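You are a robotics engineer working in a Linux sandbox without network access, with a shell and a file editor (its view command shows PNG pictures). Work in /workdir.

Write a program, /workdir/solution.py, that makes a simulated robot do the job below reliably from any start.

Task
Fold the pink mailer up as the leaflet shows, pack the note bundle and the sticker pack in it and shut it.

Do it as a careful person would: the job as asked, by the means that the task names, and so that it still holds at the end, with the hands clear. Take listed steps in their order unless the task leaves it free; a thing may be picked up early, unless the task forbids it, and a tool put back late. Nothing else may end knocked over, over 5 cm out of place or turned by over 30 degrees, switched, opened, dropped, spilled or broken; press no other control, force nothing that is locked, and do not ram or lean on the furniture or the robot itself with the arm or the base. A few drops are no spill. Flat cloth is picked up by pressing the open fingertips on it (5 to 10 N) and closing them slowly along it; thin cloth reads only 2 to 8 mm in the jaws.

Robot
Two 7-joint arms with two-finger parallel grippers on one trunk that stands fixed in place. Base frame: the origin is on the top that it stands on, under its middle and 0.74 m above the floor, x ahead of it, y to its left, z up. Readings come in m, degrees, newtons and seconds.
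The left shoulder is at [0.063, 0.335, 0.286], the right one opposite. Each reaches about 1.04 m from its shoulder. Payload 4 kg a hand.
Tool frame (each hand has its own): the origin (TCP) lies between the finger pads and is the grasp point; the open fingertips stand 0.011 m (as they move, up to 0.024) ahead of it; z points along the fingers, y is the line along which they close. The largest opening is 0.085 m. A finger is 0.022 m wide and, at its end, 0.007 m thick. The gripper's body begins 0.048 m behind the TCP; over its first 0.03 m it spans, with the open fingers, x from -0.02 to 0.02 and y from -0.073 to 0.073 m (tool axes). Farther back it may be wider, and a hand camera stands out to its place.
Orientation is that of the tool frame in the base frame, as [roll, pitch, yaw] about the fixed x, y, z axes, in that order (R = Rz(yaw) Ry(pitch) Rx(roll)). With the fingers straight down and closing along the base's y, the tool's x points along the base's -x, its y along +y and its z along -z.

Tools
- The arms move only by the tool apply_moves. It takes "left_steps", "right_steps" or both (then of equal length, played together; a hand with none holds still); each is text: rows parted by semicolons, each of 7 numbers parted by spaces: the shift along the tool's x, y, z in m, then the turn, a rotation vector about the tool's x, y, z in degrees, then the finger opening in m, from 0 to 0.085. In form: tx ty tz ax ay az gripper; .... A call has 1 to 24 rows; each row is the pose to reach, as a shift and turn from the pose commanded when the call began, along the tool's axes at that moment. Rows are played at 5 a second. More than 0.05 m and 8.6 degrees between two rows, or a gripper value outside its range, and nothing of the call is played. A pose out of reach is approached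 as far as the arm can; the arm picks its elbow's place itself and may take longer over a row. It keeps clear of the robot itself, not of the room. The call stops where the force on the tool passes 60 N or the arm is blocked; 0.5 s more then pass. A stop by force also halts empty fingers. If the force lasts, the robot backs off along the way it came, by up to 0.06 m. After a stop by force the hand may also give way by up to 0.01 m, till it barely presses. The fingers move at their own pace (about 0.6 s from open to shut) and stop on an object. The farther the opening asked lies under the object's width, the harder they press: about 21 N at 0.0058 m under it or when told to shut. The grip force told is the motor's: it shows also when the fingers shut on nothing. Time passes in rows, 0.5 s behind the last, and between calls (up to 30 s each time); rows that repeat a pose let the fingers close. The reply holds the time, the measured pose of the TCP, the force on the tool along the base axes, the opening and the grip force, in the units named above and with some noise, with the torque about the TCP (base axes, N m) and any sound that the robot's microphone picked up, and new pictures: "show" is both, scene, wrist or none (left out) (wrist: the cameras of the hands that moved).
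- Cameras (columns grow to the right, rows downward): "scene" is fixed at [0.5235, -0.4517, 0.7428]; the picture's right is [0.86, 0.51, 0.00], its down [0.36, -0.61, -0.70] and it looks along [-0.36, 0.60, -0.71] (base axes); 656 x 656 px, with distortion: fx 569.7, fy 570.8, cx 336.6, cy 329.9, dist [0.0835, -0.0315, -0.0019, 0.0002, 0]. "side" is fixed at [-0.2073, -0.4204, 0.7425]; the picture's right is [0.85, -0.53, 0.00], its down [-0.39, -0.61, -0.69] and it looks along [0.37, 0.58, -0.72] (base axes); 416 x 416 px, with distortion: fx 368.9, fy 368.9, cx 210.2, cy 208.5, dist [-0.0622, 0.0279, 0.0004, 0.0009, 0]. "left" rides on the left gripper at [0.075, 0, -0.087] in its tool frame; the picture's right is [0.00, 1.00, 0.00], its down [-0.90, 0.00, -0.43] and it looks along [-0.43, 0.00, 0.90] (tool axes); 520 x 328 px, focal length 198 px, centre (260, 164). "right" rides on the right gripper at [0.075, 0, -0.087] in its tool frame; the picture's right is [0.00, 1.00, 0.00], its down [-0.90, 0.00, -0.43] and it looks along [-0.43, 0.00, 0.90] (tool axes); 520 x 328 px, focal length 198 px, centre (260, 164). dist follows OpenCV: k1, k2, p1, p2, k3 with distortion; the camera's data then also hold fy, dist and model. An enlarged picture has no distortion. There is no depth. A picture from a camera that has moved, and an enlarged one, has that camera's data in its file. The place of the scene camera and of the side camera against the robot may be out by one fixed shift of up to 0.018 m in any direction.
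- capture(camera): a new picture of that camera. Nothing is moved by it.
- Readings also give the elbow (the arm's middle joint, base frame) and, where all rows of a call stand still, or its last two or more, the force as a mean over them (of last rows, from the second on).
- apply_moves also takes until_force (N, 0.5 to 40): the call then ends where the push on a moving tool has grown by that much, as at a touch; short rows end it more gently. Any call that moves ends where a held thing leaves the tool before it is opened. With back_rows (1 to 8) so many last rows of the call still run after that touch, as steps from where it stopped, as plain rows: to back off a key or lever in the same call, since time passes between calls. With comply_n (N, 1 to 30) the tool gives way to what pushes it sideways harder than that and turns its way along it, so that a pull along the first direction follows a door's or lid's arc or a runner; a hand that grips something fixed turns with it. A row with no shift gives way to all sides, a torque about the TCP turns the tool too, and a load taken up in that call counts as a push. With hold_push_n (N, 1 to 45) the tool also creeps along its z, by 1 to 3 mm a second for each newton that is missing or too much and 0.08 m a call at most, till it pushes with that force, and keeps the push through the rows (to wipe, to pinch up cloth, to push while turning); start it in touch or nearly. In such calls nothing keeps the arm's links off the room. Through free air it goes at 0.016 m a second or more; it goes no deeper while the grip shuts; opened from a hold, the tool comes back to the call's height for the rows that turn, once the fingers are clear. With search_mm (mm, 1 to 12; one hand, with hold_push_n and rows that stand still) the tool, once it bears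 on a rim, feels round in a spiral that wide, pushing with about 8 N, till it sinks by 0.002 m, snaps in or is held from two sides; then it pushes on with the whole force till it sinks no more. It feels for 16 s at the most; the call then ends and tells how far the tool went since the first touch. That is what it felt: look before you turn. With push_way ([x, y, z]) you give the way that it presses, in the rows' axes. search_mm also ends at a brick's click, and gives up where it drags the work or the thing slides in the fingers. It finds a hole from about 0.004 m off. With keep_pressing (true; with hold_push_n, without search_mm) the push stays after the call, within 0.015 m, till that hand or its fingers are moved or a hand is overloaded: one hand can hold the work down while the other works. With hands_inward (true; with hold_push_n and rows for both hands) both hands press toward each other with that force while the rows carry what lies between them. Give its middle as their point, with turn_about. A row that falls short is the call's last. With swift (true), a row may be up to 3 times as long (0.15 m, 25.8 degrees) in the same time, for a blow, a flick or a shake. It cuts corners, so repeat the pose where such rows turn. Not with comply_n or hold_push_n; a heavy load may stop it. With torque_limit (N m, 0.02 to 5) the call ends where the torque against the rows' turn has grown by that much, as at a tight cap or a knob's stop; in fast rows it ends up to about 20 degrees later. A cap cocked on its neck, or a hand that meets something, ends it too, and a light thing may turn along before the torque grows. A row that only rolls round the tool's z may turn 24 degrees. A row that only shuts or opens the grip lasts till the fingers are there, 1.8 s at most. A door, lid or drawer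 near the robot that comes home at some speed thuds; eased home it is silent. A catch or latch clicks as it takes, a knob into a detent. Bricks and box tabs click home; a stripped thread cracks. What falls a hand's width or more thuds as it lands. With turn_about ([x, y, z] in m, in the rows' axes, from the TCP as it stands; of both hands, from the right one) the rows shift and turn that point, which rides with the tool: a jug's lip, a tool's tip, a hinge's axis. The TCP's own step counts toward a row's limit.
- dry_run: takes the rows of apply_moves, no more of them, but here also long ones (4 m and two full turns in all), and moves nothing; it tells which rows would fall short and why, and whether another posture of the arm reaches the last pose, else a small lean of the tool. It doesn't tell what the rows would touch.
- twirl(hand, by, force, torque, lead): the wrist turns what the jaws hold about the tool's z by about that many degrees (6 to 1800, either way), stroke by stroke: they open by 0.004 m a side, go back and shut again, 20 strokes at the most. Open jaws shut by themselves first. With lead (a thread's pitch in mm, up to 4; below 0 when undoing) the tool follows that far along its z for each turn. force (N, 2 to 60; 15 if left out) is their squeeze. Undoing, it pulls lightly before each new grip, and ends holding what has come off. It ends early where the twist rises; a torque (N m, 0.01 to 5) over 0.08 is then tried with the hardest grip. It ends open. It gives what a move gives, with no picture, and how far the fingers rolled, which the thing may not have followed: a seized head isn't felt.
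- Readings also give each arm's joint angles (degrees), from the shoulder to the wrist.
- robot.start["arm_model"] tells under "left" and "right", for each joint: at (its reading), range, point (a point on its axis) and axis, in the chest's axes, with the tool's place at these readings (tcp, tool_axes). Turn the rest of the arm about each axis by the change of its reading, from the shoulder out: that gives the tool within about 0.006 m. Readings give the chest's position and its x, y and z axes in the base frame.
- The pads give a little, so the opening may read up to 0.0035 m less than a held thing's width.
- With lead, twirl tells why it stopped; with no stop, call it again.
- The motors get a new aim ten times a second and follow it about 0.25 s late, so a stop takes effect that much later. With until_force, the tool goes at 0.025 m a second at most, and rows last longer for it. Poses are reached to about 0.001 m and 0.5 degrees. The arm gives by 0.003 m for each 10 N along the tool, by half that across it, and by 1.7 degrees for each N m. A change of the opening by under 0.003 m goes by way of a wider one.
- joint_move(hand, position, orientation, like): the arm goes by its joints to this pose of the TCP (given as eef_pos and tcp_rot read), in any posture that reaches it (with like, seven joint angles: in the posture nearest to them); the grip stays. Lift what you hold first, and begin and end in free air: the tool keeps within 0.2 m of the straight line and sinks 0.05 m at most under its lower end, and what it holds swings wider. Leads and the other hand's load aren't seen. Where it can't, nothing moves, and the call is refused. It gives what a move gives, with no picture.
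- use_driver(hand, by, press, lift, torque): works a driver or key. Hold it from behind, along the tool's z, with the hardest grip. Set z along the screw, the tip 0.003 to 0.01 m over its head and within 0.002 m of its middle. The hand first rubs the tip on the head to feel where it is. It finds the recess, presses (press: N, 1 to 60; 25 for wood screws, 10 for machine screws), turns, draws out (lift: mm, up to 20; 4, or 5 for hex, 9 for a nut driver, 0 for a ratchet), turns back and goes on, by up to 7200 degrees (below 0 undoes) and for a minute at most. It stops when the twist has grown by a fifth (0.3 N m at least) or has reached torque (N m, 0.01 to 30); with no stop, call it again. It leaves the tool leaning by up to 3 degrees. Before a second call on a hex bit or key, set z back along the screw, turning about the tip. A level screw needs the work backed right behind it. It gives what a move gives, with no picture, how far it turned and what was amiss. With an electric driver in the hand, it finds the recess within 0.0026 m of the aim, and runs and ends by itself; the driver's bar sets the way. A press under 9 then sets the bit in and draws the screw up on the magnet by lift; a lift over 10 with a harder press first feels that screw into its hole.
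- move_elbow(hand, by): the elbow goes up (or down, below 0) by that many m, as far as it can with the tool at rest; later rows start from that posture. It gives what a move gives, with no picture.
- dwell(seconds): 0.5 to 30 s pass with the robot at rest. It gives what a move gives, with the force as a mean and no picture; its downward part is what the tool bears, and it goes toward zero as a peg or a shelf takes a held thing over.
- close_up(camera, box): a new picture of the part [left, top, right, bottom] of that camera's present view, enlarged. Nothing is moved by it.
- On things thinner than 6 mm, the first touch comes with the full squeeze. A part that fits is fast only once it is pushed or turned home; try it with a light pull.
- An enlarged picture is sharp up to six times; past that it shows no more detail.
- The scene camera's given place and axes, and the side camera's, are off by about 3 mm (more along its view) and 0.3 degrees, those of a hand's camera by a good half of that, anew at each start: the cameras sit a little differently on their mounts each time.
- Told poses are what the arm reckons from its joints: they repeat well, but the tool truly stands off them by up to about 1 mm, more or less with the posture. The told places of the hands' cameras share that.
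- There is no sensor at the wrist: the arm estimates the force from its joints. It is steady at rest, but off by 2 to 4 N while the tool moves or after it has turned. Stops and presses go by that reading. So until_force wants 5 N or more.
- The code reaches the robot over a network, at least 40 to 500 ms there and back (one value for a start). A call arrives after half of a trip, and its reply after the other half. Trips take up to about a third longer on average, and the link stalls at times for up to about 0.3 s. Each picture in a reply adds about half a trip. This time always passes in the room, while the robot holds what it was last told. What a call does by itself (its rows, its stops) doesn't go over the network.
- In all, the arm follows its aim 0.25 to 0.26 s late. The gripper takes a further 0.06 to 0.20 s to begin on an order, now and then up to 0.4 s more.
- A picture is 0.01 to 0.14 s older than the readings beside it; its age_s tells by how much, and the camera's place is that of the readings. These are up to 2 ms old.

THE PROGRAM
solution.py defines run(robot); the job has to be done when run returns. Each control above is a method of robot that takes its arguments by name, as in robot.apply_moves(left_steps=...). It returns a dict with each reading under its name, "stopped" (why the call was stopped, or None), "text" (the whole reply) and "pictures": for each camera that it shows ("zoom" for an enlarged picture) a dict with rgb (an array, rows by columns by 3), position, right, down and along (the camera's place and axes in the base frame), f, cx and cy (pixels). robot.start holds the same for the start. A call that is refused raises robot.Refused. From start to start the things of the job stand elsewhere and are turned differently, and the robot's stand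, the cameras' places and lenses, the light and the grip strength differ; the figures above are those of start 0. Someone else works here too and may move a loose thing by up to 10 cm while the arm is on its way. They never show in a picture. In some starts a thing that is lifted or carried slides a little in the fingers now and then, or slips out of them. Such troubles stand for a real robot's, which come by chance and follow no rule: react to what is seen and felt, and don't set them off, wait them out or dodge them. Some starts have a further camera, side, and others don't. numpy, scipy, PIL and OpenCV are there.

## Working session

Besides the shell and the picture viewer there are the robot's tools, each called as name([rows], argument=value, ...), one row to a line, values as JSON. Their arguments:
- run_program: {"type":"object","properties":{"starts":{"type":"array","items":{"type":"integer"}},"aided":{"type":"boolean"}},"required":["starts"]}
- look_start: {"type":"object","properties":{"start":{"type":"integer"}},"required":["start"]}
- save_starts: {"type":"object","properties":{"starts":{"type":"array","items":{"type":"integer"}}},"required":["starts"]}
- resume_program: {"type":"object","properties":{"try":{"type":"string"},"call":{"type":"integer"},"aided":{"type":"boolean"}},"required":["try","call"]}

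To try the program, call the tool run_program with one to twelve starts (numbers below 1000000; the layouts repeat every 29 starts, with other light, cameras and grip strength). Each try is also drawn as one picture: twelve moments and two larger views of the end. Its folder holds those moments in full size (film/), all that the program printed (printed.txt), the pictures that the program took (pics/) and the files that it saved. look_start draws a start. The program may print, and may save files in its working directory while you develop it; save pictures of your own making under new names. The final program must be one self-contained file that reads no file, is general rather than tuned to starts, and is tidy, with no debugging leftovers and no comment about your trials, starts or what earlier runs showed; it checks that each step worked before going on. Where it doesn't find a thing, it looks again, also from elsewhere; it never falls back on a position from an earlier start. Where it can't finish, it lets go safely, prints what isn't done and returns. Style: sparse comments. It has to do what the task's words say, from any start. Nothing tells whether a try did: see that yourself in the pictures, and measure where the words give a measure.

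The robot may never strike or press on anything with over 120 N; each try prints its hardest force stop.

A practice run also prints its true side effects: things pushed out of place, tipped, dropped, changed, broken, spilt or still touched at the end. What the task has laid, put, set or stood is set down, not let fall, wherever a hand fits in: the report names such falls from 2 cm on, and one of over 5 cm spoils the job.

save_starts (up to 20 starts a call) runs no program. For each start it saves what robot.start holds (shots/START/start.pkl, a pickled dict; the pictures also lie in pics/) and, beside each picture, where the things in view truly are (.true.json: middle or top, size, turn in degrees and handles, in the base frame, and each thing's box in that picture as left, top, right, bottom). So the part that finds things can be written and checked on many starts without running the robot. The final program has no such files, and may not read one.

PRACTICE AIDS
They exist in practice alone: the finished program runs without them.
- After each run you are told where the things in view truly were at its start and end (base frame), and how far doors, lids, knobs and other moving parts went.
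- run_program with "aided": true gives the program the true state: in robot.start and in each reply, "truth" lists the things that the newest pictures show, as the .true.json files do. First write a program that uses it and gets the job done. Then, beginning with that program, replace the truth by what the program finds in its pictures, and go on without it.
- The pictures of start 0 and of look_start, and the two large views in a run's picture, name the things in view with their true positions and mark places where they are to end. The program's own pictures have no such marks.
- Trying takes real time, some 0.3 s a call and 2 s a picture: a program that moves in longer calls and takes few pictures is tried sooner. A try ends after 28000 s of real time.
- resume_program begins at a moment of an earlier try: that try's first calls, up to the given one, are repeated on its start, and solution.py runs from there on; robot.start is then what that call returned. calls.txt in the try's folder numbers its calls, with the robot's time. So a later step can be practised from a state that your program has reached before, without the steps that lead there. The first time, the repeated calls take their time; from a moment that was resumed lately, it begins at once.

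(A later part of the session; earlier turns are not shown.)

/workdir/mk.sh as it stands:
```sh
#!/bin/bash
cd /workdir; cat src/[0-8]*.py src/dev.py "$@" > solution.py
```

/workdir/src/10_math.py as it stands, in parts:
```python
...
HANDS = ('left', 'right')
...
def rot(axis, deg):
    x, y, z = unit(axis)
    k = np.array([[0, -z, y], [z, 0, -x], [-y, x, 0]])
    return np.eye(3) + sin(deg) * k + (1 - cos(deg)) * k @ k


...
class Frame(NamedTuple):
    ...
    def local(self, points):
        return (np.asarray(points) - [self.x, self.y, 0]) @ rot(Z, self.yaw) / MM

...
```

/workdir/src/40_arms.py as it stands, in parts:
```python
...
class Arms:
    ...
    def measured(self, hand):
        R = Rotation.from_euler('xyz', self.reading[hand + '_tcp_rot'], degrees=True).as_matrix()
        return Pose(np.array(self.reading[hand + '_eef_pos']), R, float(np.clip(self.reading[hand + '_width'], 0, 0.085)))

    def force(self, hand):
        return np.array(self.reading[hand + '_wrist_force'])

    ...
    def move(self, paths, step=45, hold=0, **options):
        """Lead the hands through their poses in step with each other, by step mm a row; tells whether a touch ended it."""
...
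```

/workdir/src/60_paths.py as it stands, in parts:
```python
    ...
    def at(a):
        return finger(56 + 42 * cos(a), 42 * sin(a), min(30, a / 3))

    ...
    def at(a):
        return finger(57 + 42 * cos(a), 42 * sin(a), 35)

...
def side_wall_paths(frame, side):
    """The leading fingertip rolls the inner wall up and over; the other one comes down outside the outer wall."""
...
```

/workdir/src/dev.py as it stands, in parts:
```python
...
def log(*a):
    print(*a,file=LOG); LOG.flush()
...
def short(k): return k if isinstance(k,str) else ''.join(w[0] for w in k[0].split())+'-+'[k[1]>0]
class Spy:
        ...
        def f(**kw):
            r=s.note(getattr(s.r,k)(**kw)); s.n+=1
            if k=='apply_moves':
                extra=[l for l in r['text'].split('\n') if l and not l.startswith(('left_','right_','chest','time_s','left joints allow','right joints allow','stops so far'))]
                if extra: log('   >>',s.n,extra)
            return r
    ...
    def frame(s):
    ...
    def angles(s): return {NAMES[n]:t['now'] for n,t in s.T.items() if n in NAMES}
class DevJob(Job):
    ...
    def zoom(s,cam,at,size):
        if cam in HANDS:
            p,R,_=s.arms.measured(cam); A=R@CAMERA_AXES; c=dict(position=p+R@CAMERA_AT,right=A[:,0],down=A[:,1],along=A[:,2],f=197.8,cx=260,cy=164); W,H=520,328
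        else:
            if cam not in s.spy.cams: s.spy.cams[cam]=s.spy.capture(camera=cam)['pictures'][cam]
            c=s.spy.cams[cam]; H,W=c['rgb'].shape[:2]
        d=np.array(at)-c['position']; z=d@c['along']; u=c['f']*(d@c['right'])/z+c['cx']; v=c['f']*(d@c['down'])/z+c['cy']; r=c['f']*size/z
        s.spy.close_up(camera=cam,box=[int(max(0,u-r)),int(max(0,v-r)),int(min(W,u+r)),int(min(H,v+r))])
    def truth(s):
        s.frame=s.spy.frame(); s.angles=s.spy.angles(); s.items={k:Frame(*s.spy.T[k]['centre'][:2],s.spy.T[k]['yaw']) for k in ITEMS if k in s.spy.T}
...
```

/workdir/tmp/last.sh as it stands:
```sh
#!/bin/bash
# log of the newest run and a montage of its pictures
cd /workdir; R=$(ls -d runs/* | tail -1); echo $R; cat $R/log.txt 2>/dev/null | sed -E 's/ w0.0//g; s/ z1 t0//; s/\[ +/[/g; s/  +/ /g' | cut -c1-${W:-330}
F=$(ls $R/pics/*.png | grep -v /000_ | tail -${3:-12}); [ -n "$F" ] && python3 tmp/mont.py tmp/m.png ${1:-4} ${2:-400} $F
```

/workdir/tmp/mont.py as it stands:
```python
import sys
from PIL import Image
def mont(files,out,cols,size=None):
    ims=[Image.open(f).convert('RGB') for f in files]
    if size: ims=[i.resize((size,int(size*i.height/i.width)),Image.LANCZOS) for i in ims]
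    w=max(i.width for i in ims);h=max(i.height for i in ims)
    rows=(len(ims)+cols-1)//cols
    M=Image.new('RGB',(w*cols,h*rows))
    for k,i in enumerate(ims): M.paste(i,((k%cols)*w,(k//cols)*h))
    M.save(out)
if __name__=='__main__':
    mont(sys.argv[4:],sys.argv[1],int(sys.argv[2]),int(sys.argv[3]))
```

```bash
cd /workdir && cat src/70_job.py src/dev.py exp/a1.py exp/a5.py
```

```text
# ---------------------------------------------------------------- the job

TRIES = 4
LID = ['lid', 'flap', ('wing', 1), ('wing', -1)]


class Job:
    def __init__(self, robot):
        self.arms = Arms(robot)
        self.frame = None
        self.angles = {}
        self.unsure = set()
        self.items = {}
        self.latched = set()

    def steps(self):
        """Each step's name, the test that it is done, and the way to do it."""
        for name in ITEMS:
            yield 'clear the %s out of the way' % name, partial(self.is_clear, name), partial(self.clear_away, name)
        yield 'raise the front wall', lambda: self.angle('front') > 58, self.raise_front_wall
        yield 'raise the back wall', lambda: self.angle('back') > 58, self.raise_back_wall
        for side, word in SIDES:
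            yield 'fold in the %s ears' % word, partial(self.ears_are_in, side), partial(self.fold_ears, side)
        for side, word in SIDES[::-1]:
            yield 'lock the %s side wall' % word, partial(self.side_is_locked, side), partial(self.roll_side, side)
        for name in ITEMS:
            yield 'pack the ' + name, partial(self.is_packed, name), partial(self.pack, name)
        yield 'lower the lid with its wings inside', self.lid_is_down, self.lower_lid
        yield 'tuck in the flap', self.is_shut, self.tuck_flap

    def achieve(self, what, done, act):
        for _ in range(TRIES):
            if done():
                return
            try:
                act()
            except Trouble as trouble:
                print('While trying to %s: %s.' % (what, trouble))
                self.let_go()
            self.inspect()
        if not done():
            raise Stuck('could not ' + what)

    def angle(self, name):
        return self.angles.get(name, 0.0)

    def gape(self):
        return 180 - self.angle('back') - self.angle('lid')

    def is_clear(self, name):
        return gap(item_balls(name, self.items[name]), sweep(self.frame)) > 0.004

    def ears_are_in(self, side):
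        return min(self.angle(('front ear', side)), self.angle(('back ear', side))) > 50

    def side_is_locked(self, side):
        return side in self.latched and self.angle(('outer', side)) > 78

    def is_packed(self, name):
        balls = item_balls(name, self.items[name])
        return bool((np.abs(self.frame.local(balls[:, :3])[:, :2] - (0, 3)) < (68, 46)).all())

    def lid_is_down(self):
        return self.gape() < 35 and min(self.angle(('wing', side)) for side in (1, -1)) > 70

    def is_shut(self):
        return self.gape() < 4 and self.angle('flap') > 70

    def expect(self, angles):
        self.angles.update(angles)
        self.unsure.update(angles)

    def obstacles(self, but=None):
        return [card_balls(self.frame, self.angles)] + [item_balls(*item) for item in self.items.items() if item[0] != but]

    def travel(self, goals, floor=0.035, but=None):
        self.arms.travel(goals, self.obstacles(but) if self.frame else [], floor)

    def inspect(self):
        self.travel(REST, 0.08)
        self.look()

    def arrive(self, goals):
        """Go to where a step begins, and see that the mailer still lies as the step was planned."""
        planned = self.frame
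        self.travel(goals)
        self.look()
        if self.frame.offset(planned) > 7:
            raise Trouble('the mailer has moved')
        self.frame = planned

    def let_go(self):
        arms = self.arms
        arms.resync(HANDS)
        for hand in HANDS:
            pose = arms.measured(hand)
            if pose.tip[2] < 0.16:
                pose = pose.opened(min(85, pose.width / MM + 12))
                arms.move({hand: [pose, pose, pose.backed(70)]}, step=15)

    def pin(self, hand, ready, hold, approach=()):
        way = [*approach, hold.raised(12)]
        self.arrive({hand: ready, OTHER[hand]: way[0]})
        if approach:
            self.arms.move({OTHER[hand]: way[1:]}, step=20)
        self.arms.move({hand: ready, OTHER[hand]: hold.pressing(27)}, step=6)
        self.check('pinned')
        if abs(self.arms.measured(OTHER[hand]).tip[2] - hold.tip[2] - 0.001) > 0.005:
            raise Trouble('the holding finger met something else than the card')

    def turn_blank(self):
        """Turn the flat blank between two fingertips, till its front wall is clear of the robot."""
        frames = glide(self.frame, FRONT_SPOT, FLAT_LANE)
        self.arrive({hand: peg(hand, self.frame, 7).raised(15) for hand in HANDS})
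        self.arms.move({hand: [peg(hand, self.frame, 7), peg(hand, self.frame)] for hand in HANDS}, step=6)
        self.check('pegs')
        self.arms.move({hand: [peg(hand, frame) for frame in frames] for hand in HANDS}, step=12)
        self.check('turned')
        self.frame = FRONT_SPOT
        self.arms.move({hand: [peg(hand, FRONT_SPOT, 4), peg(hand, FRONT_SPOT, 4).raised(30)] for hand in HANDS})

    def carry_blank(self, spot, lane):
        arms = self.arms
        hand, path = choose_carry(glide(self.frame, spot, lane))
        top = self.frame.at((0, -56.3 * cos(self.angle('front')), 0)) - self.frame.at((0, 0, 0))
        over = path[0].opened(36).shifted(0.7 * top)
        self.arrive({hand: over.raised(42), OTHER[hand]: AWAY[OTHER[hand]]})
        arms.move({hand: [over, path[0].opened(20), path[0]]}, step=25, hold=3)
        self.check('grip')
        if arms.measured(hand).width < 0.0008:
            raise Trouble('the fingers missed the front wall')
        arms.move({hand: path[1:]}, step=20)
        self.check('carried')
        self.frame = spot
        arms.grip({hand: 25})
        arms.move({hand: path[-1].opened(25).raised(45)})

    def bring_to(self, spot, lane):
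        self.achieve('bring the mailer within reach', lambda: self.frame.offset(spot) < 30, partial(self.carry_blank, spot, lane))

    def raise_front_wall(self):
        self.achieve('turn the blank', lambda: self.frame.yaw > -40, self.turn_blank)
        arms = self.arms
        hand, hold, (ready, lift, under, fold, leave) = choose_front_wall(self.frame)
        self.pin(hand, ready, hold)
        self.expect({'front': 80})
        arms.move({hand: lift}, step=5)
        self.check('lift')
        arms.move({hand: under}, step=20)
        arms.move({hand: fold}, hold=20)
        self.check('over')
        arms.move({hand: leave})
        arms.move({OTHER[hand]: hold.raised(25)})

    def raise_back_wall(self):
        self.bring_to(BACK_SPOT, FLAT_LANE)
        arms = self.arms
        ready, lift, under, fold, leave = back_wall_paths(self.frame)
        *approach, hold = (self.frame.pose(tip, -90, (24, -16)) for tip in ((10, -22, 75), (4, -22, 25), (0, -29, 4.5)))
        self.pin('left', ready, hold, approach)
        self.expect({'back': 78, 'lid': -22, 'flap': 16})
        arms.move({'left': lift}, step=5)
        self.check('lift')
        arms.move({'left': under}, step=20)
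        arms.move({'left': fold}, step=15, hold=20)
        self.check('over')
        arms.move({'left': leave[:-2]}, step=5)
        arms.move({'left': leave[-2:]}, step=20)
        arms.move({'right': [hold.raised(12), *approach[::-1]]}, step=20)

    def fold_ears(self, side):
        self.bring_to(WORK_SPOT, RAISED_LANE)
        arms, hand = self.arms, HANDS[side < 0]
        hold = base_hold(self.frame, side)
        ready, fold, leave = front_ear_paths(self.frame, side)
        self.pin(hand, ready, hold)
        self.expect({('front ear', side): 78, ('back ear', side): 78})
        arms.move({hand: fold}, hold=15)
        self.check('ear')
        arms.move({hand: leave}, step=8)
        behind, fold, leave = back_ear_paths(self.frame, side)
        arms.move({hand: behind}, step=25)
        arms.move({hand: fold}, step=15, hold=15)
        self.check('ear')
        arms.move({hand: leave}, step=8)
        arms.move({OTHER[hand]: hold.raised(25)})

    def roll_side(self, side):
        self.bring_to(WORK_SPOT, RAISED_LANE)
        arms, hand = self.arms, HANDS[side < 0]
        hold = base_hold(self.frame, side)
        ready, lift, under, roll = side_wall_paths(self.frame, side)
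        strokes = squaring_path(self.frame, side)
        self.pin(hand, strokes[0], hold)
        arms.move({hand: strokes}, step=10)
        arms.move({hand: [ready.raised(60), ready]})
        self.check('squared')
        self.expect({(name, side): 90 for name in ('outer', 'rim', 'inner', 'front ear', 'back ear')})
        arms.move({hand: lift}, step=5)
        self.check('lift')
        arms.move({hand: under}, step=20)
        self.check('under')
        arms.move({hand: roll}, step=10)
        self.check('roll')
        press, seated, leave = latch_paths(self.frame, side)
        arms.clicks = 0
        arms.move({hand: press}, step=8, hold=1)
        for _ in range(5):
            arms.move({hand: [seated.opened(0)] * 4 + [seated.opened(12)] * 3})
            self.check('latch')
            if arms.clicks >= 2:
                self.latched.add(side)
                break
        arms.move({hand: leave}, step=15)
        arms.move({OTHER[hand]: hold.raised(25)})

    def move_item(self, name, targets, clearance):
        arms, width, planned = self.arms, ITEMS[name][1], self.items[name]
        around = np.vstack(self.obstacles(name))
        for hand, pick, put, wait in grasps(name, planned, targets, around[around[:, 2] > 0.004]):
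            obstacles = [FIXTURES, around, arm_balls(OTHER[hand], wait)]
            if arms.route(hand, pick.raised(25), put.raised(clearance), obstacles, 0.035, True)[0] < 0.004:
                break
        else:
            raise Stuck('no hand has room to move the ' + name)
        self.arrive({hand: pick.opened(80).backed(50), OTHER[hand]: wait})
        place = self.items[name]
        if place._replace(yaw=planned.yaw).offset(planned) > 10 or abs(wrap(2 * (place.yaw - planned.yaw))) > 16:
            raise Trouble('the %s has moved' % name)
        pick = pick.shifted((place.x - planned.x, place.y - planned.y, 0))
        arms.move({hand: [pick.opened(width + 24).backed(25), pick.opened(width + 20)]}, step=10)
        arms.grip({hand: width - 14}, hold=2)
        self.check('gripped')
        arms.move({hand: pick.opened(width - 14).raised(25)}, step=8)
        arms.laden = hand
        self.travel({hand: put.opened(width - 14).raised(clearance)}, but=name)
        self.check('carried')
        arms.move({hand: put.opened(width - 14).raised(12)}, step=15)
        arms.move({hand: put.opened(width - 14)}, step=4)
        self.check('down')
        arms.laden = None
        arms.grip({hand: width + 7}, hold=2)
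        self.items[name] = Frame(*put.tip[:2], heading(put.R[:, 0]))
        arms.move({hand: put.opened(width + 7).backed(clearance + 10)}, step=12)

    def clear_away(self, name):
        place, others = self.items[name], np.vstack([item_balls(*item) for item in self.items.items() if item[0] != name])
        busy, targets = sweep(self.frame), []
        for x, y in product(np.arange(0.14, 0.33, 0.02), np.arange(-0.46, 0.47, 0.02)):
            if abs(y) > 0.22 and gap(np.array([[x, y, 0, 0.045]]), np.vstack([busy, others])) > 0:
                for yaw in range(0, 180, 30):
                    spot = Frame(x, y, yaw)
                    balls = item_balls(name, spot)
                    if gap(balls, busy) > 0.016 and gap(balls, others) > 0.025 and self.is_bare(name, spot):
                        targets += [(spot.within(0, 0, turn), 0, 0, others, np.hypot(x - place.x, y - place.y) / 2)
                                    for turn in (0, 180)]
        self.move_item(name, sorted(targets, key=lambda target: target[-1]), 28)

    def pack(self, name):
        self.bring_to(WORK_SPOT, RAISED_LANE)
        inside = [self.frame.local((*place[:2], 0))[0] for other, place in self.items.items() if other != name and self.is_packed(other)]
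        lid = card_balls(self.frame, self.angles, LID)
        self.move_item(name, [(self.frame.within(half * 33, 4, turn * 90), half * turn * 12, THICK, lid, 0)
                              for half, turn in product((1, -1), (1, -1)) if all(half * x <= 0 for x in inside)], 78)

    def lower_lid(self):
        def both(*stages):
            return {hand: [wing_grip(frame.within(0, 20 * np.clip((82 - stage[0]) / 38, 0, 1), 0), SIGN[hand], *stage)
                           for stage in stages] for hand in HANDS}

        def leave_wing(hand):
            arms.grip({hand: 28})
            out = arms.aim[hand].shifted(0.04 * (Z - arms.aim[hand].R[:, 2]) / 1.85)
            arms.move({hand: [out, out.shifted(Y * 0.075 * SIGN[hand])]}, step=20)

        self.bring_to(WORK_SPOT, RAISED_LANE)
        arms, frame, gape = self.arms, self.frame, self.gape()
        self.arrive({hand: poses[0].raised(45) for hand, poses in both((gape, 0, 64, -8)).items()})
        arms.move(both((gape, 0, 64, -8), (gape, 0, 24, -8)))
        self.check('astride')
        arms.move(both(*[(g, 0, width, -8) for g, width in np.linspace((gape, 17), (82, 0), 4)]), step=5, hold=2)
        self.check('upright')
        if min(arms.measured(hand).width for hand in HANDS) < 0.0008:
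            raise Trouble('the fingers missed a wing')
        arms.move(both(*[(82, wing, 0) for wing in range(8, 97, 8)], *[(g, 92, 0) for g in np.linspace(80, 44, 8)]))
        self.check('lowered')
        self.frame = frame.within(0, 20, 0)
        self.expect({'lid': 48, 'flap': 16, ('wing', 1): 88, ('wing', -1): 88})
        hold, press = lid_paths(self.frame)
        leave_wing('right')
        self.travel({'right': hold[0]})
        arms.move({'right': hold}, step=8)
        self.check('top')
        leave_wing('left')
        self.check('out')
        arms.move({'right': press}, step=6, hold=15)
        self.check('pressed')
        self.angles['lid'] = 82
        arms.move({'right': press[-1].raised(40)}, step=10)

    def tuck_flap(self):
        arms, hold = self.arms, rim_hold(self.frame)
        ready = flap_crease_paths(self.frame, 0)[0]
        self.pin('right', ready, hold)
        _, push, leave = flap_crease_paths(self.frame, on_panel(placements(self.angles)['flap'], (0, 272.5))[2])
        arms.move({'right': push}, step=5, hold=12)
        self.check('creased')
        arms.move({'right': leave}, step=6)
        self.expect({'lid': 62, 'flap': 60})
        ready, tuck = tuck_paths(self.frame)
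        self.travel({'right': ready})
        self.look()
        if self.angle('flap') < 42:
            raise Trouble('the flap did not take a crease')
        self.expect({'lid': 93, 'flap': 86})
        arms.move({'right': tuck[:4]}, step=5)
        self.check('folded')
        arms.move({'right': tuck[4:]}, step=5, hold=15)
        self.check('shut')
        arms.move({'right': tuck[-1].raised(40), 'left': hold.raised(30)}, step=10)


np.set_printoptions(precision=4,suppress=True,linewidth=200)
import pickle
N0=0; FINE=0
LOG=open('log.txt','w')
def log(*a):
    print(*a,file=LOG); LOG.flush()
_print=print
def print(*a,file=None):
    _print(*a,file=LOG)
NAMES={'front wall':'front','back wall':'back','lid':'lid','tuck flap':'flap'}
for _s,_w in ((1,'right'),(-1,'left')):
    for _a,_b in (('front ear','front ear'),('back ear','back ear'),('lid wing','wing'),('outer wall','outer'),('wall top','rim'),('inner wall','inner')): NAMES[_w+' '+_a]=(_b,_s)
def short(k): return k if isinstance(k,str) else ''.join(w[0] for w in k[0].split())+'-+'[k[1]>0]
class Spy:
    def __init__(s,robot):
        s.r=robot; s.start=robot.start; s.Refused=robot.Refused; s.T={}; s.n=0; s.cams=dict(robot.start.get('pictures') or {}); s.note(robot.start)
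    def note(s,r):
        s.now={t['name'].replace('pink mailer ',''):t for t in r.get('truth',[])}; s.T.update(s.now); return r
    def __getattr__(s,k):
        def f(**kw):
            r=s.note(getattr(s.r,k)(**kw)); s.n+=1
            if k=='apply_moves':
                extra=[l for l in r['text'].split('\n') if l and not l.startswith(('left_','right_','chest','time_s','left joints allow','right joints allow','stops so far'))]
                if extra: log('   >>',s.n,extra)
            return r
        return f
    def frame(s):
        t=s.T['pink mailer']; f=Frame(*t['centre'][:2],t['yaw']); ang=s.angles(); pl=placements(ang); A=[(0,0)]; B=[t['centre'][:2]]
        for n,t in s.now.items():
            if n in NAMES and 'ear' not in n and 'wing' not in n:
                p=PANELS[NAMES[n]]
                if p.parent=='base' or abs(pl[p.parent][0][2,2]-1)<1e-3 and t['pivot'][2]<0.004: A.append(np.array(p.outward)*p.hinge*MM); B.append(t['pivot'][:2])
        if len(A)<3: return f
        A=np.array(A)@[1,1j]; B=np.array(B)@[1,1j]; r=((B-B.mean())*np.conj(A-A.mean())).sum(); r/=abs(r); c=B.mean()-r*A.mean()
        return Frame(c.real,c.imag,np.degrees(np.angle(r)))
    def angles(s): return {NAMES[n]:t['now'] for n,t in s.T.items() if n in NAMES}
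class DevJob(Job):
    def __init__(s,robot):
        s.spy=Spy(robot); super().__init__(s.spy); s.cam='scene'
    def zoom(s,cam,at,size):
        if cam in HANDS:
            p,R,_=s.arms.measured(cam); A=R@CAMERA_AXES; c=dict(position=p+R@CAMERA_AT,right=A[:,0],down=A[:,1],along=A[:,2],f=197.8,cx=260,cy=164); W,H=520,328
        else:
            if cam not in s.spy.cams: s.spy.cams[cam]=s.spy.capture(camera=cam)['pictures'][cam]
            c=s.spy.cams[cam]; H,W=c['rgb'].shape[:2]
        d=np.array(at)-c['position']; z=d@c['along']; u=c['f']*(d@c['right'])/z+c['cx']; v=c['f']*(d@c['down'])/z+c['cy']; r=c['f']*size/z
        s.spy.close_up(camera=cam,box=[int(max(0,u-r)),int(max(0,v-r)),int(min(W,u+r)),int(min(H,v+r))])
    def truth(s):
        s.frame=s.spy.frame(); s.angles=s.spy.angles(); s.items={k:Frame(*s.spy.T[k]['centre'][:2],s.spy.T[k]['yaw']) for k in ITEMS if k in s.spy.T}
    def look(s,tag=None):
        import inspect as I
        tag=tag or '/'.join(f.function for f in I.stack()[1:4])
        rec=dict(tag=tag,call=s.spy.n+N0,frame=s.frame and tuple(s.frame),angles=dict(s.angles),unsure=set(s.unsure),items={k:tuple(v) for k,v in s.items.items()},hands={h:tuple(s.arms.measured(h)) for h in HANDS},pics={})
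        for cam in ('left','right','scene'):
            c=dict(s.spy.capture(camera=cam)['pictures'][cam]); c['rgb']=cv2.imencode('.png',c['rgb'])[1]; rec['pics'][cam]=c
        s.truth(); s.unsure=set(); rec.update(T=dict(s.spy.T),tframe=tuple(s.frame),tangles=dict(s.angles),titems={k:tuple(v) for k,v in s.items.items()})
        pickle.dump(rec,open('look%03d.pkl'%rec['call'],'wb'))
        s.check('LOOK '+tag.split('/')[0])
        I=[(k[0],np.round(s.spy.T[k]['centre'],3).tolist(),s.spy.T[k]['yaw'],s.spy.T[k].get('tilt')) for k in s.items]
        if I!=getattr(s,'lastI',0): log('    items',I); s.lastI=I
    def is_bare(s,name,spot):
        l,w=ITEMS[name]; P=spot.at([(a*(l/2+15),b*(w/2+35),0) for a in(1,-1) for b in (1,-1)]); ok=np.zeros(4,bool)
        for c in s.survey_pics:
            d=P-c['position']; z=d@c['along']; u=(c['f']*(d@c['right'])/z+c['cx']).astype(int); v=(c['f']*(d@c['down'])/z+c['cy']).astype(int); H,W=c['rgb'].shape[:2]
            r,g,b=c['rgb'][v.clip(0,H-1),u.clip(0,W-1)].T.astype(float); ok|=(u>=0)&(u<W)&(v>=0)&(v<H)&(((g>1.12*r)&(g>40))|((r>1.2*g)&(b>0.8*g)&(r>80)))
        return (ok|(np.linalg.norm(P[:,:2]-s.items[name][:2],axis=1)<0.06)).all()
    def achieve(s,what,*a):
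        log('==',what); super().achieve(what,*a)
    def check(s,tag,pic=0,at=(0,30,60),size=0.17):
        if pic: s.zoom(s.cam if pic==1 else pic,s.spy.frame().at(at),size)
        f=s.spy.frame(); a=s.arms; HIDE=lambda n,t: abs(t.get('now',0))<1.5 or (abs(t['now']-90)<6.5 and any(w in n for w in ('ear','outer','inner','wall top'))); m=s.spy.T['pink mailer']
        log(s.spy.n+N0,tag,'t%.0f'%a.reading['time_s'],*[f"{h[0]}{np.round(f.local(a.measured(h).tip)).astype(int)} F{np.round(a.force(h)@rot(Z,f.yaw)).astype(int)} w{a.reading[h+'_width']*1000:.1f}" for h in HANDS],'(%.0f %.0f %.1f z%.0f t%s)'%(f.x*1000,f.y*1000,f.yaw,m['centre'][2]*1000,m['tilt']),' '.join(('%s=%.1f' if FINE else '%s=%.0f')%(short(NAMES.get(n,n)),t['now']) for n,t in sorted(s.spy.now.items()) if not HIDE(n,t)))
    def joints(s): log('   J',*[np.round(s.arms.reading[h+'_joint angles']).astype(int) for h in HANDS])
    def travel(s,goals,*a,**k):
        super().travel(goals,*a,**k)
def run(robot):
    import traceback
    try: main(DevJob(robot))
    except Exception: log(traceback.format_exc()[-900:])
def main(j):
    j.survey_pics=[]
    for poses in SURVEY:
        j.frame=None; j.travel(poses,0.2); j.look('survey')
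        j.survey_pics+=[dict(c,rgb=cv2.imdecode(c['rgb'],1)) for c in pickle.load(open('look%03d.pkl'%(j.spy.n-3),'rb'))['pics'].values()]
    for step in j.steps(): j.achieve(*step)
    log('DONE')
N0=127
def A(j,s=1):
    a=j.spy.angles(); f=j.spy.frame(); h=HANDS[s<0]; m=j.arms.measured(h)
    log(j.spy.n+N0,f.local(m.tip).round().astype(int),'w%.0f'%(m.width*1e3),(j.arms.force(h)@rot(Z,f.yaw)).round().astype(int),' '.join('%s=%.0f'%(short(k),a[k]) for k in ['front','back']+[(n,s) for n in ('front ear','back ear','outer','rim','inner')]),'(%.1f %.1f %.1f)'%(f.x*1e3,f.y*1e3,f.yaw))
def main(j):
    j.cam='scene'; j.spy.capture(camera='scene'); j.spy.capture(camera='right'); j.truth()
    arms=j.arms; f=j.frame; A(j)
    ready, lift, under, roll = side_wall_paths(f, 1)
    rows=arms._rows({'left':roll},10)['left']
    for i,p in enumerate(rows):
        if i<16 and i%3: continue
        try: arms.move({'left':p},step=10)
        finally: A(j)
        if i in (20,24,26): j.zoom('left',f.at((75,0,45)),0.08); j.zoom('right',f.at((75,0,45)),0.08)
```

```bash
cd /workdir; cat runs/039*/log.txt | cut -c1-200 | head -60; ls runs | tail -12
```

```text
129 [199  -2   8] w0 [ 8 -7  0] front=84 back=77 fe+=86 be+=88 o+=0 r+=1 i+=33 (224.8 1.0 89.8)
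130 [194  -1  16] w0 [ 6 -7 -2] front=84 back=77 fe+=86 be+=88 o+=2 r+=2 i+=38 (224.8 0.9 89.8)
131 [180   0  37] w0 [ 9 -7  0] front=84 back=77 fe+=86 be+=88 o+=7 r+=6 i+=49 (224.9 0.9 89.8)
132 [162   0  53] w0 [ 8 -7  0] front=84 back=77 fe+=86 be+=88 o+=14 r+=9 i+=59 (224.9 0.9 89.8)
133 [141   0  67] w8 [ 7 -9  0] front=84 back=77 fe+=86 be+=88 o+=25 r+=12 i+=69 (224.9 1.0 89.8)
134 [114  -1  65] w36 [ 8 -8 -1] front=84 back=77 fe+=86 be+=88 o+=48 r+=12 i+=84 (224.9 1.0 89.8)
135 [99  0 54] w54 [ 8 -9  0] front=84 back=77 fe+=86 be+=88 o+=59 r+=11 i+=93 (224.9 1.0 89.8)
136 [91  0 52] w54 [ 9 -8  1] front=84 back=77 fe+=86 be+=88 o+=64 r+=10 i+=95 (224.9 1.0 89.8)
137 [83  0 50] w52 [ 8 -7  0] front=84 back=77 fe+=86 be+=89 o+=66 r+=10 i+=98 (224.9 1.0 89.8)
138 [77  0 49] w43 [ 6 -8  1] front=84 back=77 fe+=88 be+=89 o+=81 r+=8 i+=96 (224.9 1.0 89.8)
139 [73  0 50] w37 [11 -8 -2] front=84 back=77 fe+=102 be+=95 o+=92 r+=7 i+=92 (224.9 1.0 89.8)
140 [72  0 47] w34 [ 9 -7  2] front=84 back=77 fe+=110 be+=99 o+=92 r+=9 i+=100 (224.9 1.0 89.8)
   >> 16 ['stopped in row 1 (left hand): the held thing left the tool; the commanded pose is now the measured one']
144 [73  1 44] w33 [  8 -10   0] front=84 back=77 fe+=90 be+=90 o+=90 r+=9 i+=108 (224.9 0.5 89.7)
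145 [74  1 41] w30 [ 8 -7 -1] front=84 back=76 fe+=90 be+=90 o+=90 r+=9 i+=116 (224.8 -0.0 89.7)
146 [74  1 39] w28 [ 8 -7  0] front=84 back=77 fe+=90 be+=90 o+=90 r+=10 i+=122 (224.8 -0.0 89.7)
   >> 20 ['stopped in row 1 (left hand): the held thing left the tool; the commanded pose is now the measured one']
148 [75  0 32] w26 [ 4 -9  3] front=84 back=77 fe+=90 be+=90 o+=90 r+=23 i+=120 (224.8 1.0 89.7)
151 [77  0 27] w21 [ 5 -6 10] front=84 back=78 fe+=90 be+=90 o+=90 r+=36 i+=120 (224.8 1.0 89.7)
152 [81  0 20] w12 [ 5 -7  6] front=84 back=79 fe+=90 be+=90 o+=90 r+=49 i+=122 (224.8 1.0 89.7)
030_start24
031_start24
032_start24
033_start24
034_start24
035_start24
036_start24
037_start24
038_start30
038_start32
038_start57
039_start57
```

```bash
cd /workdir && grep -n "lock the" -A32 runs/038_start57/log.txt | cut -c1-330 | head -24; echo; grep -n "lock the" -A32 runs/033_start24/log.txt | cut -c1-260 | head -5; cat tmp/lg.sh
```

```text
48:== lock the right side wall
49-== bring the mailer within reach
50-120 LOOK arrive t224 l[118 -22  69] F[ 6 -4  0] w0.0 r[-49  -3  13] F[-2 -3 -2] w0.0 (225 1 89.4 z1 t0) back=71 front=74 fe-=70 fe+=69
51-121 pinned t226 l[118 -22  71] F[ 5 -4 -2] w0.0 r[-48  -3   3] F[-5 -1 25] w0.0 (225 1 89.4 z1 t0) back=71 front=74 fe-=70 fe+=69
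52-125 squared t240 l[219   0  14] F[ 6 -6  0] w0.0 r[-48  -4   3] F[-5 -1 25] w0.0 (225 1 89.4 z1 t0) back=78 front=84 fe-=70
53-126 lift t245 l[176   0  53] F[11 -4 10] w0.0 r[-48  -4   3] F[-6 -1 24] w0.0 (225 1 89.8 z1 t0) back=77 front=84 fe-=70 i+=69 r+=2
54-127 under t249 l[199  -2   8] F[ 8 -7  0] w0.0 r[-48  -4   3] F[-5  0 25] w0.0 (225 1 89.8 z1 t0) back=77 front=84 fe-=70 i+=33
55-   >> 129 ['stops so far: 1, the hardest at 72 N', 'stopped in row 4 (left hand): the force on the tool passed its limit at 72 N (the readings are from after the stop); the commanded pose is now the measured one']
56:While trying to lock the right side wall: a move was stopped: stopped in row 4 (left hand): the force on the tool passed its limit at 72 N (the readings are from after the stop); the commanded pose is now the measured one.
57-   >> 130 ['stops so far: 1, the hardest at 72 N']
58-   >> 131 ['stops so far: 1, the hardest at 72 N']
59-   >> 132 ['stops so far: 1, the hardest at 72 N']
60-135 LOOK inspect t264 l[158 -54 207] F[ 3 -6  0] w85.2 r[-142  -57  209] F[ 0  1 -2] w85.2 (225 -7 89.3 z1 t0) fe-=70 i+=61 o+=49
61-== bring the mailer within reach
62-   >> 136 ['stops so far: 1, the hardest at 72 N']
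63-139 LOOK arrive t267 l[126 -20  69] F[ 7 -6  1] w0.0 r[-43  -6  13] F[-2 -3 -3] w0.0 (223 -14 87.5 z1 t0) back=76 front=84 fe-=70 i+=69 o+=50 r+=2
64:While trying to lock the right side wall: the mailer has moved.
65-   >> 140 ['stops so far: 1, the hardest at 72 N']
66-   >> 141 ['stops so far: 1, the hardest at 72 N']
67-   >> 142 ['stops so far: 1, the hardest at 72 N']
68-145 LOOK inspect t273 l[168 -48 210] F[ 5 -5 -2] w85.2 r[-131  -64  209] F[ 0 -1 -3] w85.2 (223 -15 87.0 z1 t0) front=84 fe-=70 i+=61 o+=49 r+=2
69-== bring the mailer within reach
70-   >> 146 ['stops so far: 1, the hardest at 72 N']
71-149 LOOK arrive t276 l[118 -22  69] F[ 7 -6  1] w0.0 r[-49  -4  13] F[ 1  0 -2] w0.0 (223 -16 86.7 z1 t0) back=76 front=84 fe-=70 i+=78 o+=52 r+=4

#!/bin/bash
# lg.sh runprefix [grep pattern]
for R in /workdir/runs/$1*; do echo "## $(basename $R)"; cat $R/log.txt | sed -E 's/ w0.0//g; s/ w85.[0-9]//g; s/ z1 t0//; s/\[ +/[/g; s/  +/ /g; /LOOK/s/ l\[.*\] \(/ (/; s/; the commanded pose is now the measured one//' | grep -E "${2:-.}" | cut -c1-${W:-230}; done
```

```bash
cd /workdir && cat >> src/dev.py <<'E'
def A(j,s=1,tag=''):
    a=j.spy.angles(); f=j.spy.frame(); h=HANDS[s<0]; m=j.arms.measured(h)
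    log(j.spy.n+N0,tag,f.local(m.tip).round().astype(int),'w%.0f'%(m.width*1e3),'g%.0f'%j.arms.reading[h+'_finger_force'],(j.arms.force(h)@rot(Z,f.yaw)).round().astype(int),' '.join('%s=%.0f'%(short(k),a[k]) for k in ['front','back']+[(n,s) for n in ('front ear','back ear','outer','rim','inner')]),'(%.1f %.1f %.1f)'%(f.x*1e3,f.y*1e3,f.yaw))
E
cat > exp/a6.py <<'E'
N0=127
def main(j):
    j.cam='scene'; j.spy.capture(camera='scene'); j.spy.capture(camera='right'); j.truth()
    arms=j.arms; f=j.frame; A(j)
    ready, lift, under, roll = side_wall_paths(f, 1)
    try: arms.move({'left':roll},step=10)
    except Trouble: log(arms.reading['text'][:900])
    A(j)
    j.zoom('left',f.at((75,0,35)),0.08); j.zoom('scene',f.at((75,0,45)),0.1)
E
./mk.sh exp/a6.py
```

```text
(no output)
```

resume_program(try="038_start57", call=127, aided=true)

```text
start 57: the program ran to its end; ended at 257 s after 7 calls; force stops 1, the hardest at 76 N; side effects: wj mailer is still touched; wj mailer right side is still touched; wj mailer right inner is still touched; picture: runs/040_start57/film.png
truly, at the start (base frame, m): pink mailer middle [0.212, -0.016, 0.001], turned 84.0 degrees; note bundle middle [0.27, -0.386, 0.009], turned -47.0 degrees; pink mailer inside top [0.208, -0.016, 0.002], turned 84.0 degrees; sticker pack middle [0.202, 0.329, 0.009], turned -153.0 degrees; pink mailer right front ear middle [0.306, 0.082, 0.001], turned to -0.0 degrees (shut 90.0, open 0.0); pink mailer front wall middle [0.296, -0.026, 0.001], turned to 0.0 degrees (shut 90.0, open 0.0); pink mailer right inner wall middle [0.231, 0.158, 0.001], turned to 0.0 degrees (shut 90.0, open 0.0); pink mailer right wall top middle [0.228, 0.128, 0.001], turned to 0.0 degrees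 (shut 90.0, open 0.0); pink mailer right outer wall middle [0.224, 0.097, 0.001], turned to -0.0 degrees (shut 90.0, open 0.0); pink mailer left front ear middle [0.283, -0.133, 0.001], turned to -0.0 degrees (shut 90.0, open 0.0); pink mailer left inner wall middle [0.193, -0.191, 0.001], turned to 0.0 degrees (shut 90.0, open 0.0); pink mailer left wall top middle [0.196, -0.161, 0.001], turned to 0.0 degrees (shut 90.0, open 0.0); pink mailer left outer wall middle [0.199, -0.13, 0.001], turned to -0.0 degrees (shut 90.0, open 0.0); pink mailer right back ear middle [0.141, 0.1, 0.001], turned to 0.0 degrees (shut 90.0, open 0.0); slotted wall middle [0.222, -0.545, 0.044], turned 90.0 degrees; pink mailer back wall middle [0.128, -0.007, 0.001], turned to -0.0 degrees (shut 90.0, open 0.0)
truly, at the end (base frame, m): pink mailer middle [0.225, -0.007, 0.001], turned 89.0 degrees; note bundle middle [0.27, -0.386, 0.009], turned -47.0 degrees; pink mailer inside top [0.221, -0.007, 0.002], turned 89.0 degrees; sticker pack middle [0.28, -0.261, 0.009], turned -150.0 degrees; pink mailer right wall top middle [0.226, 0.078, 0.06], turned to 7.5 degrees (shut 90.0, open 0.0); pink mailer right inner wall middle [0.225, 0.058, 0.043], turned to 127.0 degrees (shut 90.0, open 0.0); pink mailer right outer wall middle [0.226, 0.079, 0.03], turned to 90.4 degrees (shut 90.0, open 0.0); pink mailer right front ear middle [0.26, 0.076, 0.03], turned to 90.0 degrees (shut 90.0, open 0.0); pink mailer left front ear middle [0.259, -0.099, 0.03], turned to 70.3 degrees (shut 90.0, open 0.0); pink mailer right back ear middle [0.188, 0.077, 0.033], turned to 90.0 degrees (shut 90.0, open 0.0); pink mailer left back ear middle [0.186, -0.091, 0.033], turned to 87.6 degrees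 (shut 90.0, open 0.0); pink mailer front wall middle [0.284, -0.007, 0.029], turned to 84.1 degrees (shut 90.0, open 0.0); pink mailer left outer wall middle [0.223, -0.121, 0.001], turned to 0.6 degrees (shut 90.0, open 0.0); pink mailer back wall middle [0.162, -0.006, 0.029], turned to 77.1 degrees (shut 90.0, open 0.0); pink mailer left wall top middle [0.223, -0.152, 0.002], turned to -0.1 degrees (shut 90.0, open 0.0); pink mailer right lid wing middle [0.126, 0.093, 0.104], turned to 0.3 degrees (shut 90.0, open 0.0)
truly, parts that move: pink mailer right front ear turns from 90 (shut) to 0 (open) degrees: -0 at the start, -0 to 111.1 on the way, 90 at the end; pink mailer front wall turns from 90 (shut) to 0 (open) degrees: 0 at the start, 0 to 84.5 on the way, 84.1 at the end; pink mailer right inner wall turns from 90 (shut) to 0 (open) degrees: 0 at the start, 0 to 127.5 on the way, 127 at the end; pink mailer right wall top turns from 90 (shut) to 0 (open) degrees: 0 at the start, -2.4 to 11.1 on the way, 7.5 at the end; pink mailer right outer wall turns from 90 (shut) to 0 (open) degrees: -0 at the start, -0 to 92.4 on the way, 90.4 at the end; pink mailer left front ear turns from 90 (shut) to 0 (open) degrees: -0 at the start, -0 to 70.3 on the way, 70.3 at the end; pink mailer left inner wall turns from 90 (shut) to 0 (open) degrees: 0 at the start, 0 to 0 on the way, -0 at the end; pink mailer left wall top turns from 90 (shut) to 0 (open) degrees: 0 at the start, -0.1 to 0 on the way, -0.1 at the end
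```

```bash
cd /workdir && W=250 tmp/last.sh 2 520 2
```

```text
runs/040_start57
129 [199 -2 8] w0 g24 [8 -7 0] front=84 back=77 fe+=86 be+=88 o+=0 r+=1 i+=33 (224.8 1.0 89.8)
 >> 4 ['stopped in row 3 (left hand): the force on the tool passed its limit at 76 N (the readings are from after the stop); the commanded pose is now the measured one']
time_s: 255.9
left_eef_pos: [0.2307, 0.0764, 0.0739]
left_tcp_rot: [170.5, 11.0, -2.6]
left_wrist_force: [6.8, 10.6, 11.5]
left_moment: [-0.71, 1.34, 0.03]
left_width: 0.0223
left_finger_force: 24.6
left_joint angles: [3.3, 39.1, -53.7, 129.4, 33.9, 29.7, -78.7]
left_elbow: [0.3208, 0.3231, 0.6159]
right_eef_pos: [0.232, -0.0516, 0.0273]
right_tcp_rot: [171.0, 9.7, -91.0]
right_wrist_force: [1.3, -1.0, 2.2]
right_moment: [-0.03, -0.21, 0.3]
right_width: 0.0
right_finger_force: 24.3
right_joint angles: [25.3, 38.3, -27.7, 130.6, 15.4, 13.8, -152.7]
right_elbow: [0.2961, -0.225, 0.618]
left joints allow a turn about the tool's z of: [300.0, -210.0]
chest position: [0.0001, 0.0001, 0.2858]
chest axes: [[1.0, 0.0, 0.0001], [0.0, 1.0, 0.0], [-0.0001, 0.0, 1.0]]
stops so far: 1, the hardest at 76 N
stopped in row 3 (left hand): the force on the tool passed its limit at 76 N (the readings are f
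131 [75 0 50] w22 g25 [11 -7 12] front=84 back=77 fe+=104 be+=95 o+=92 r+=-1 i+=120 (225.1 -2.2 89.5)
```

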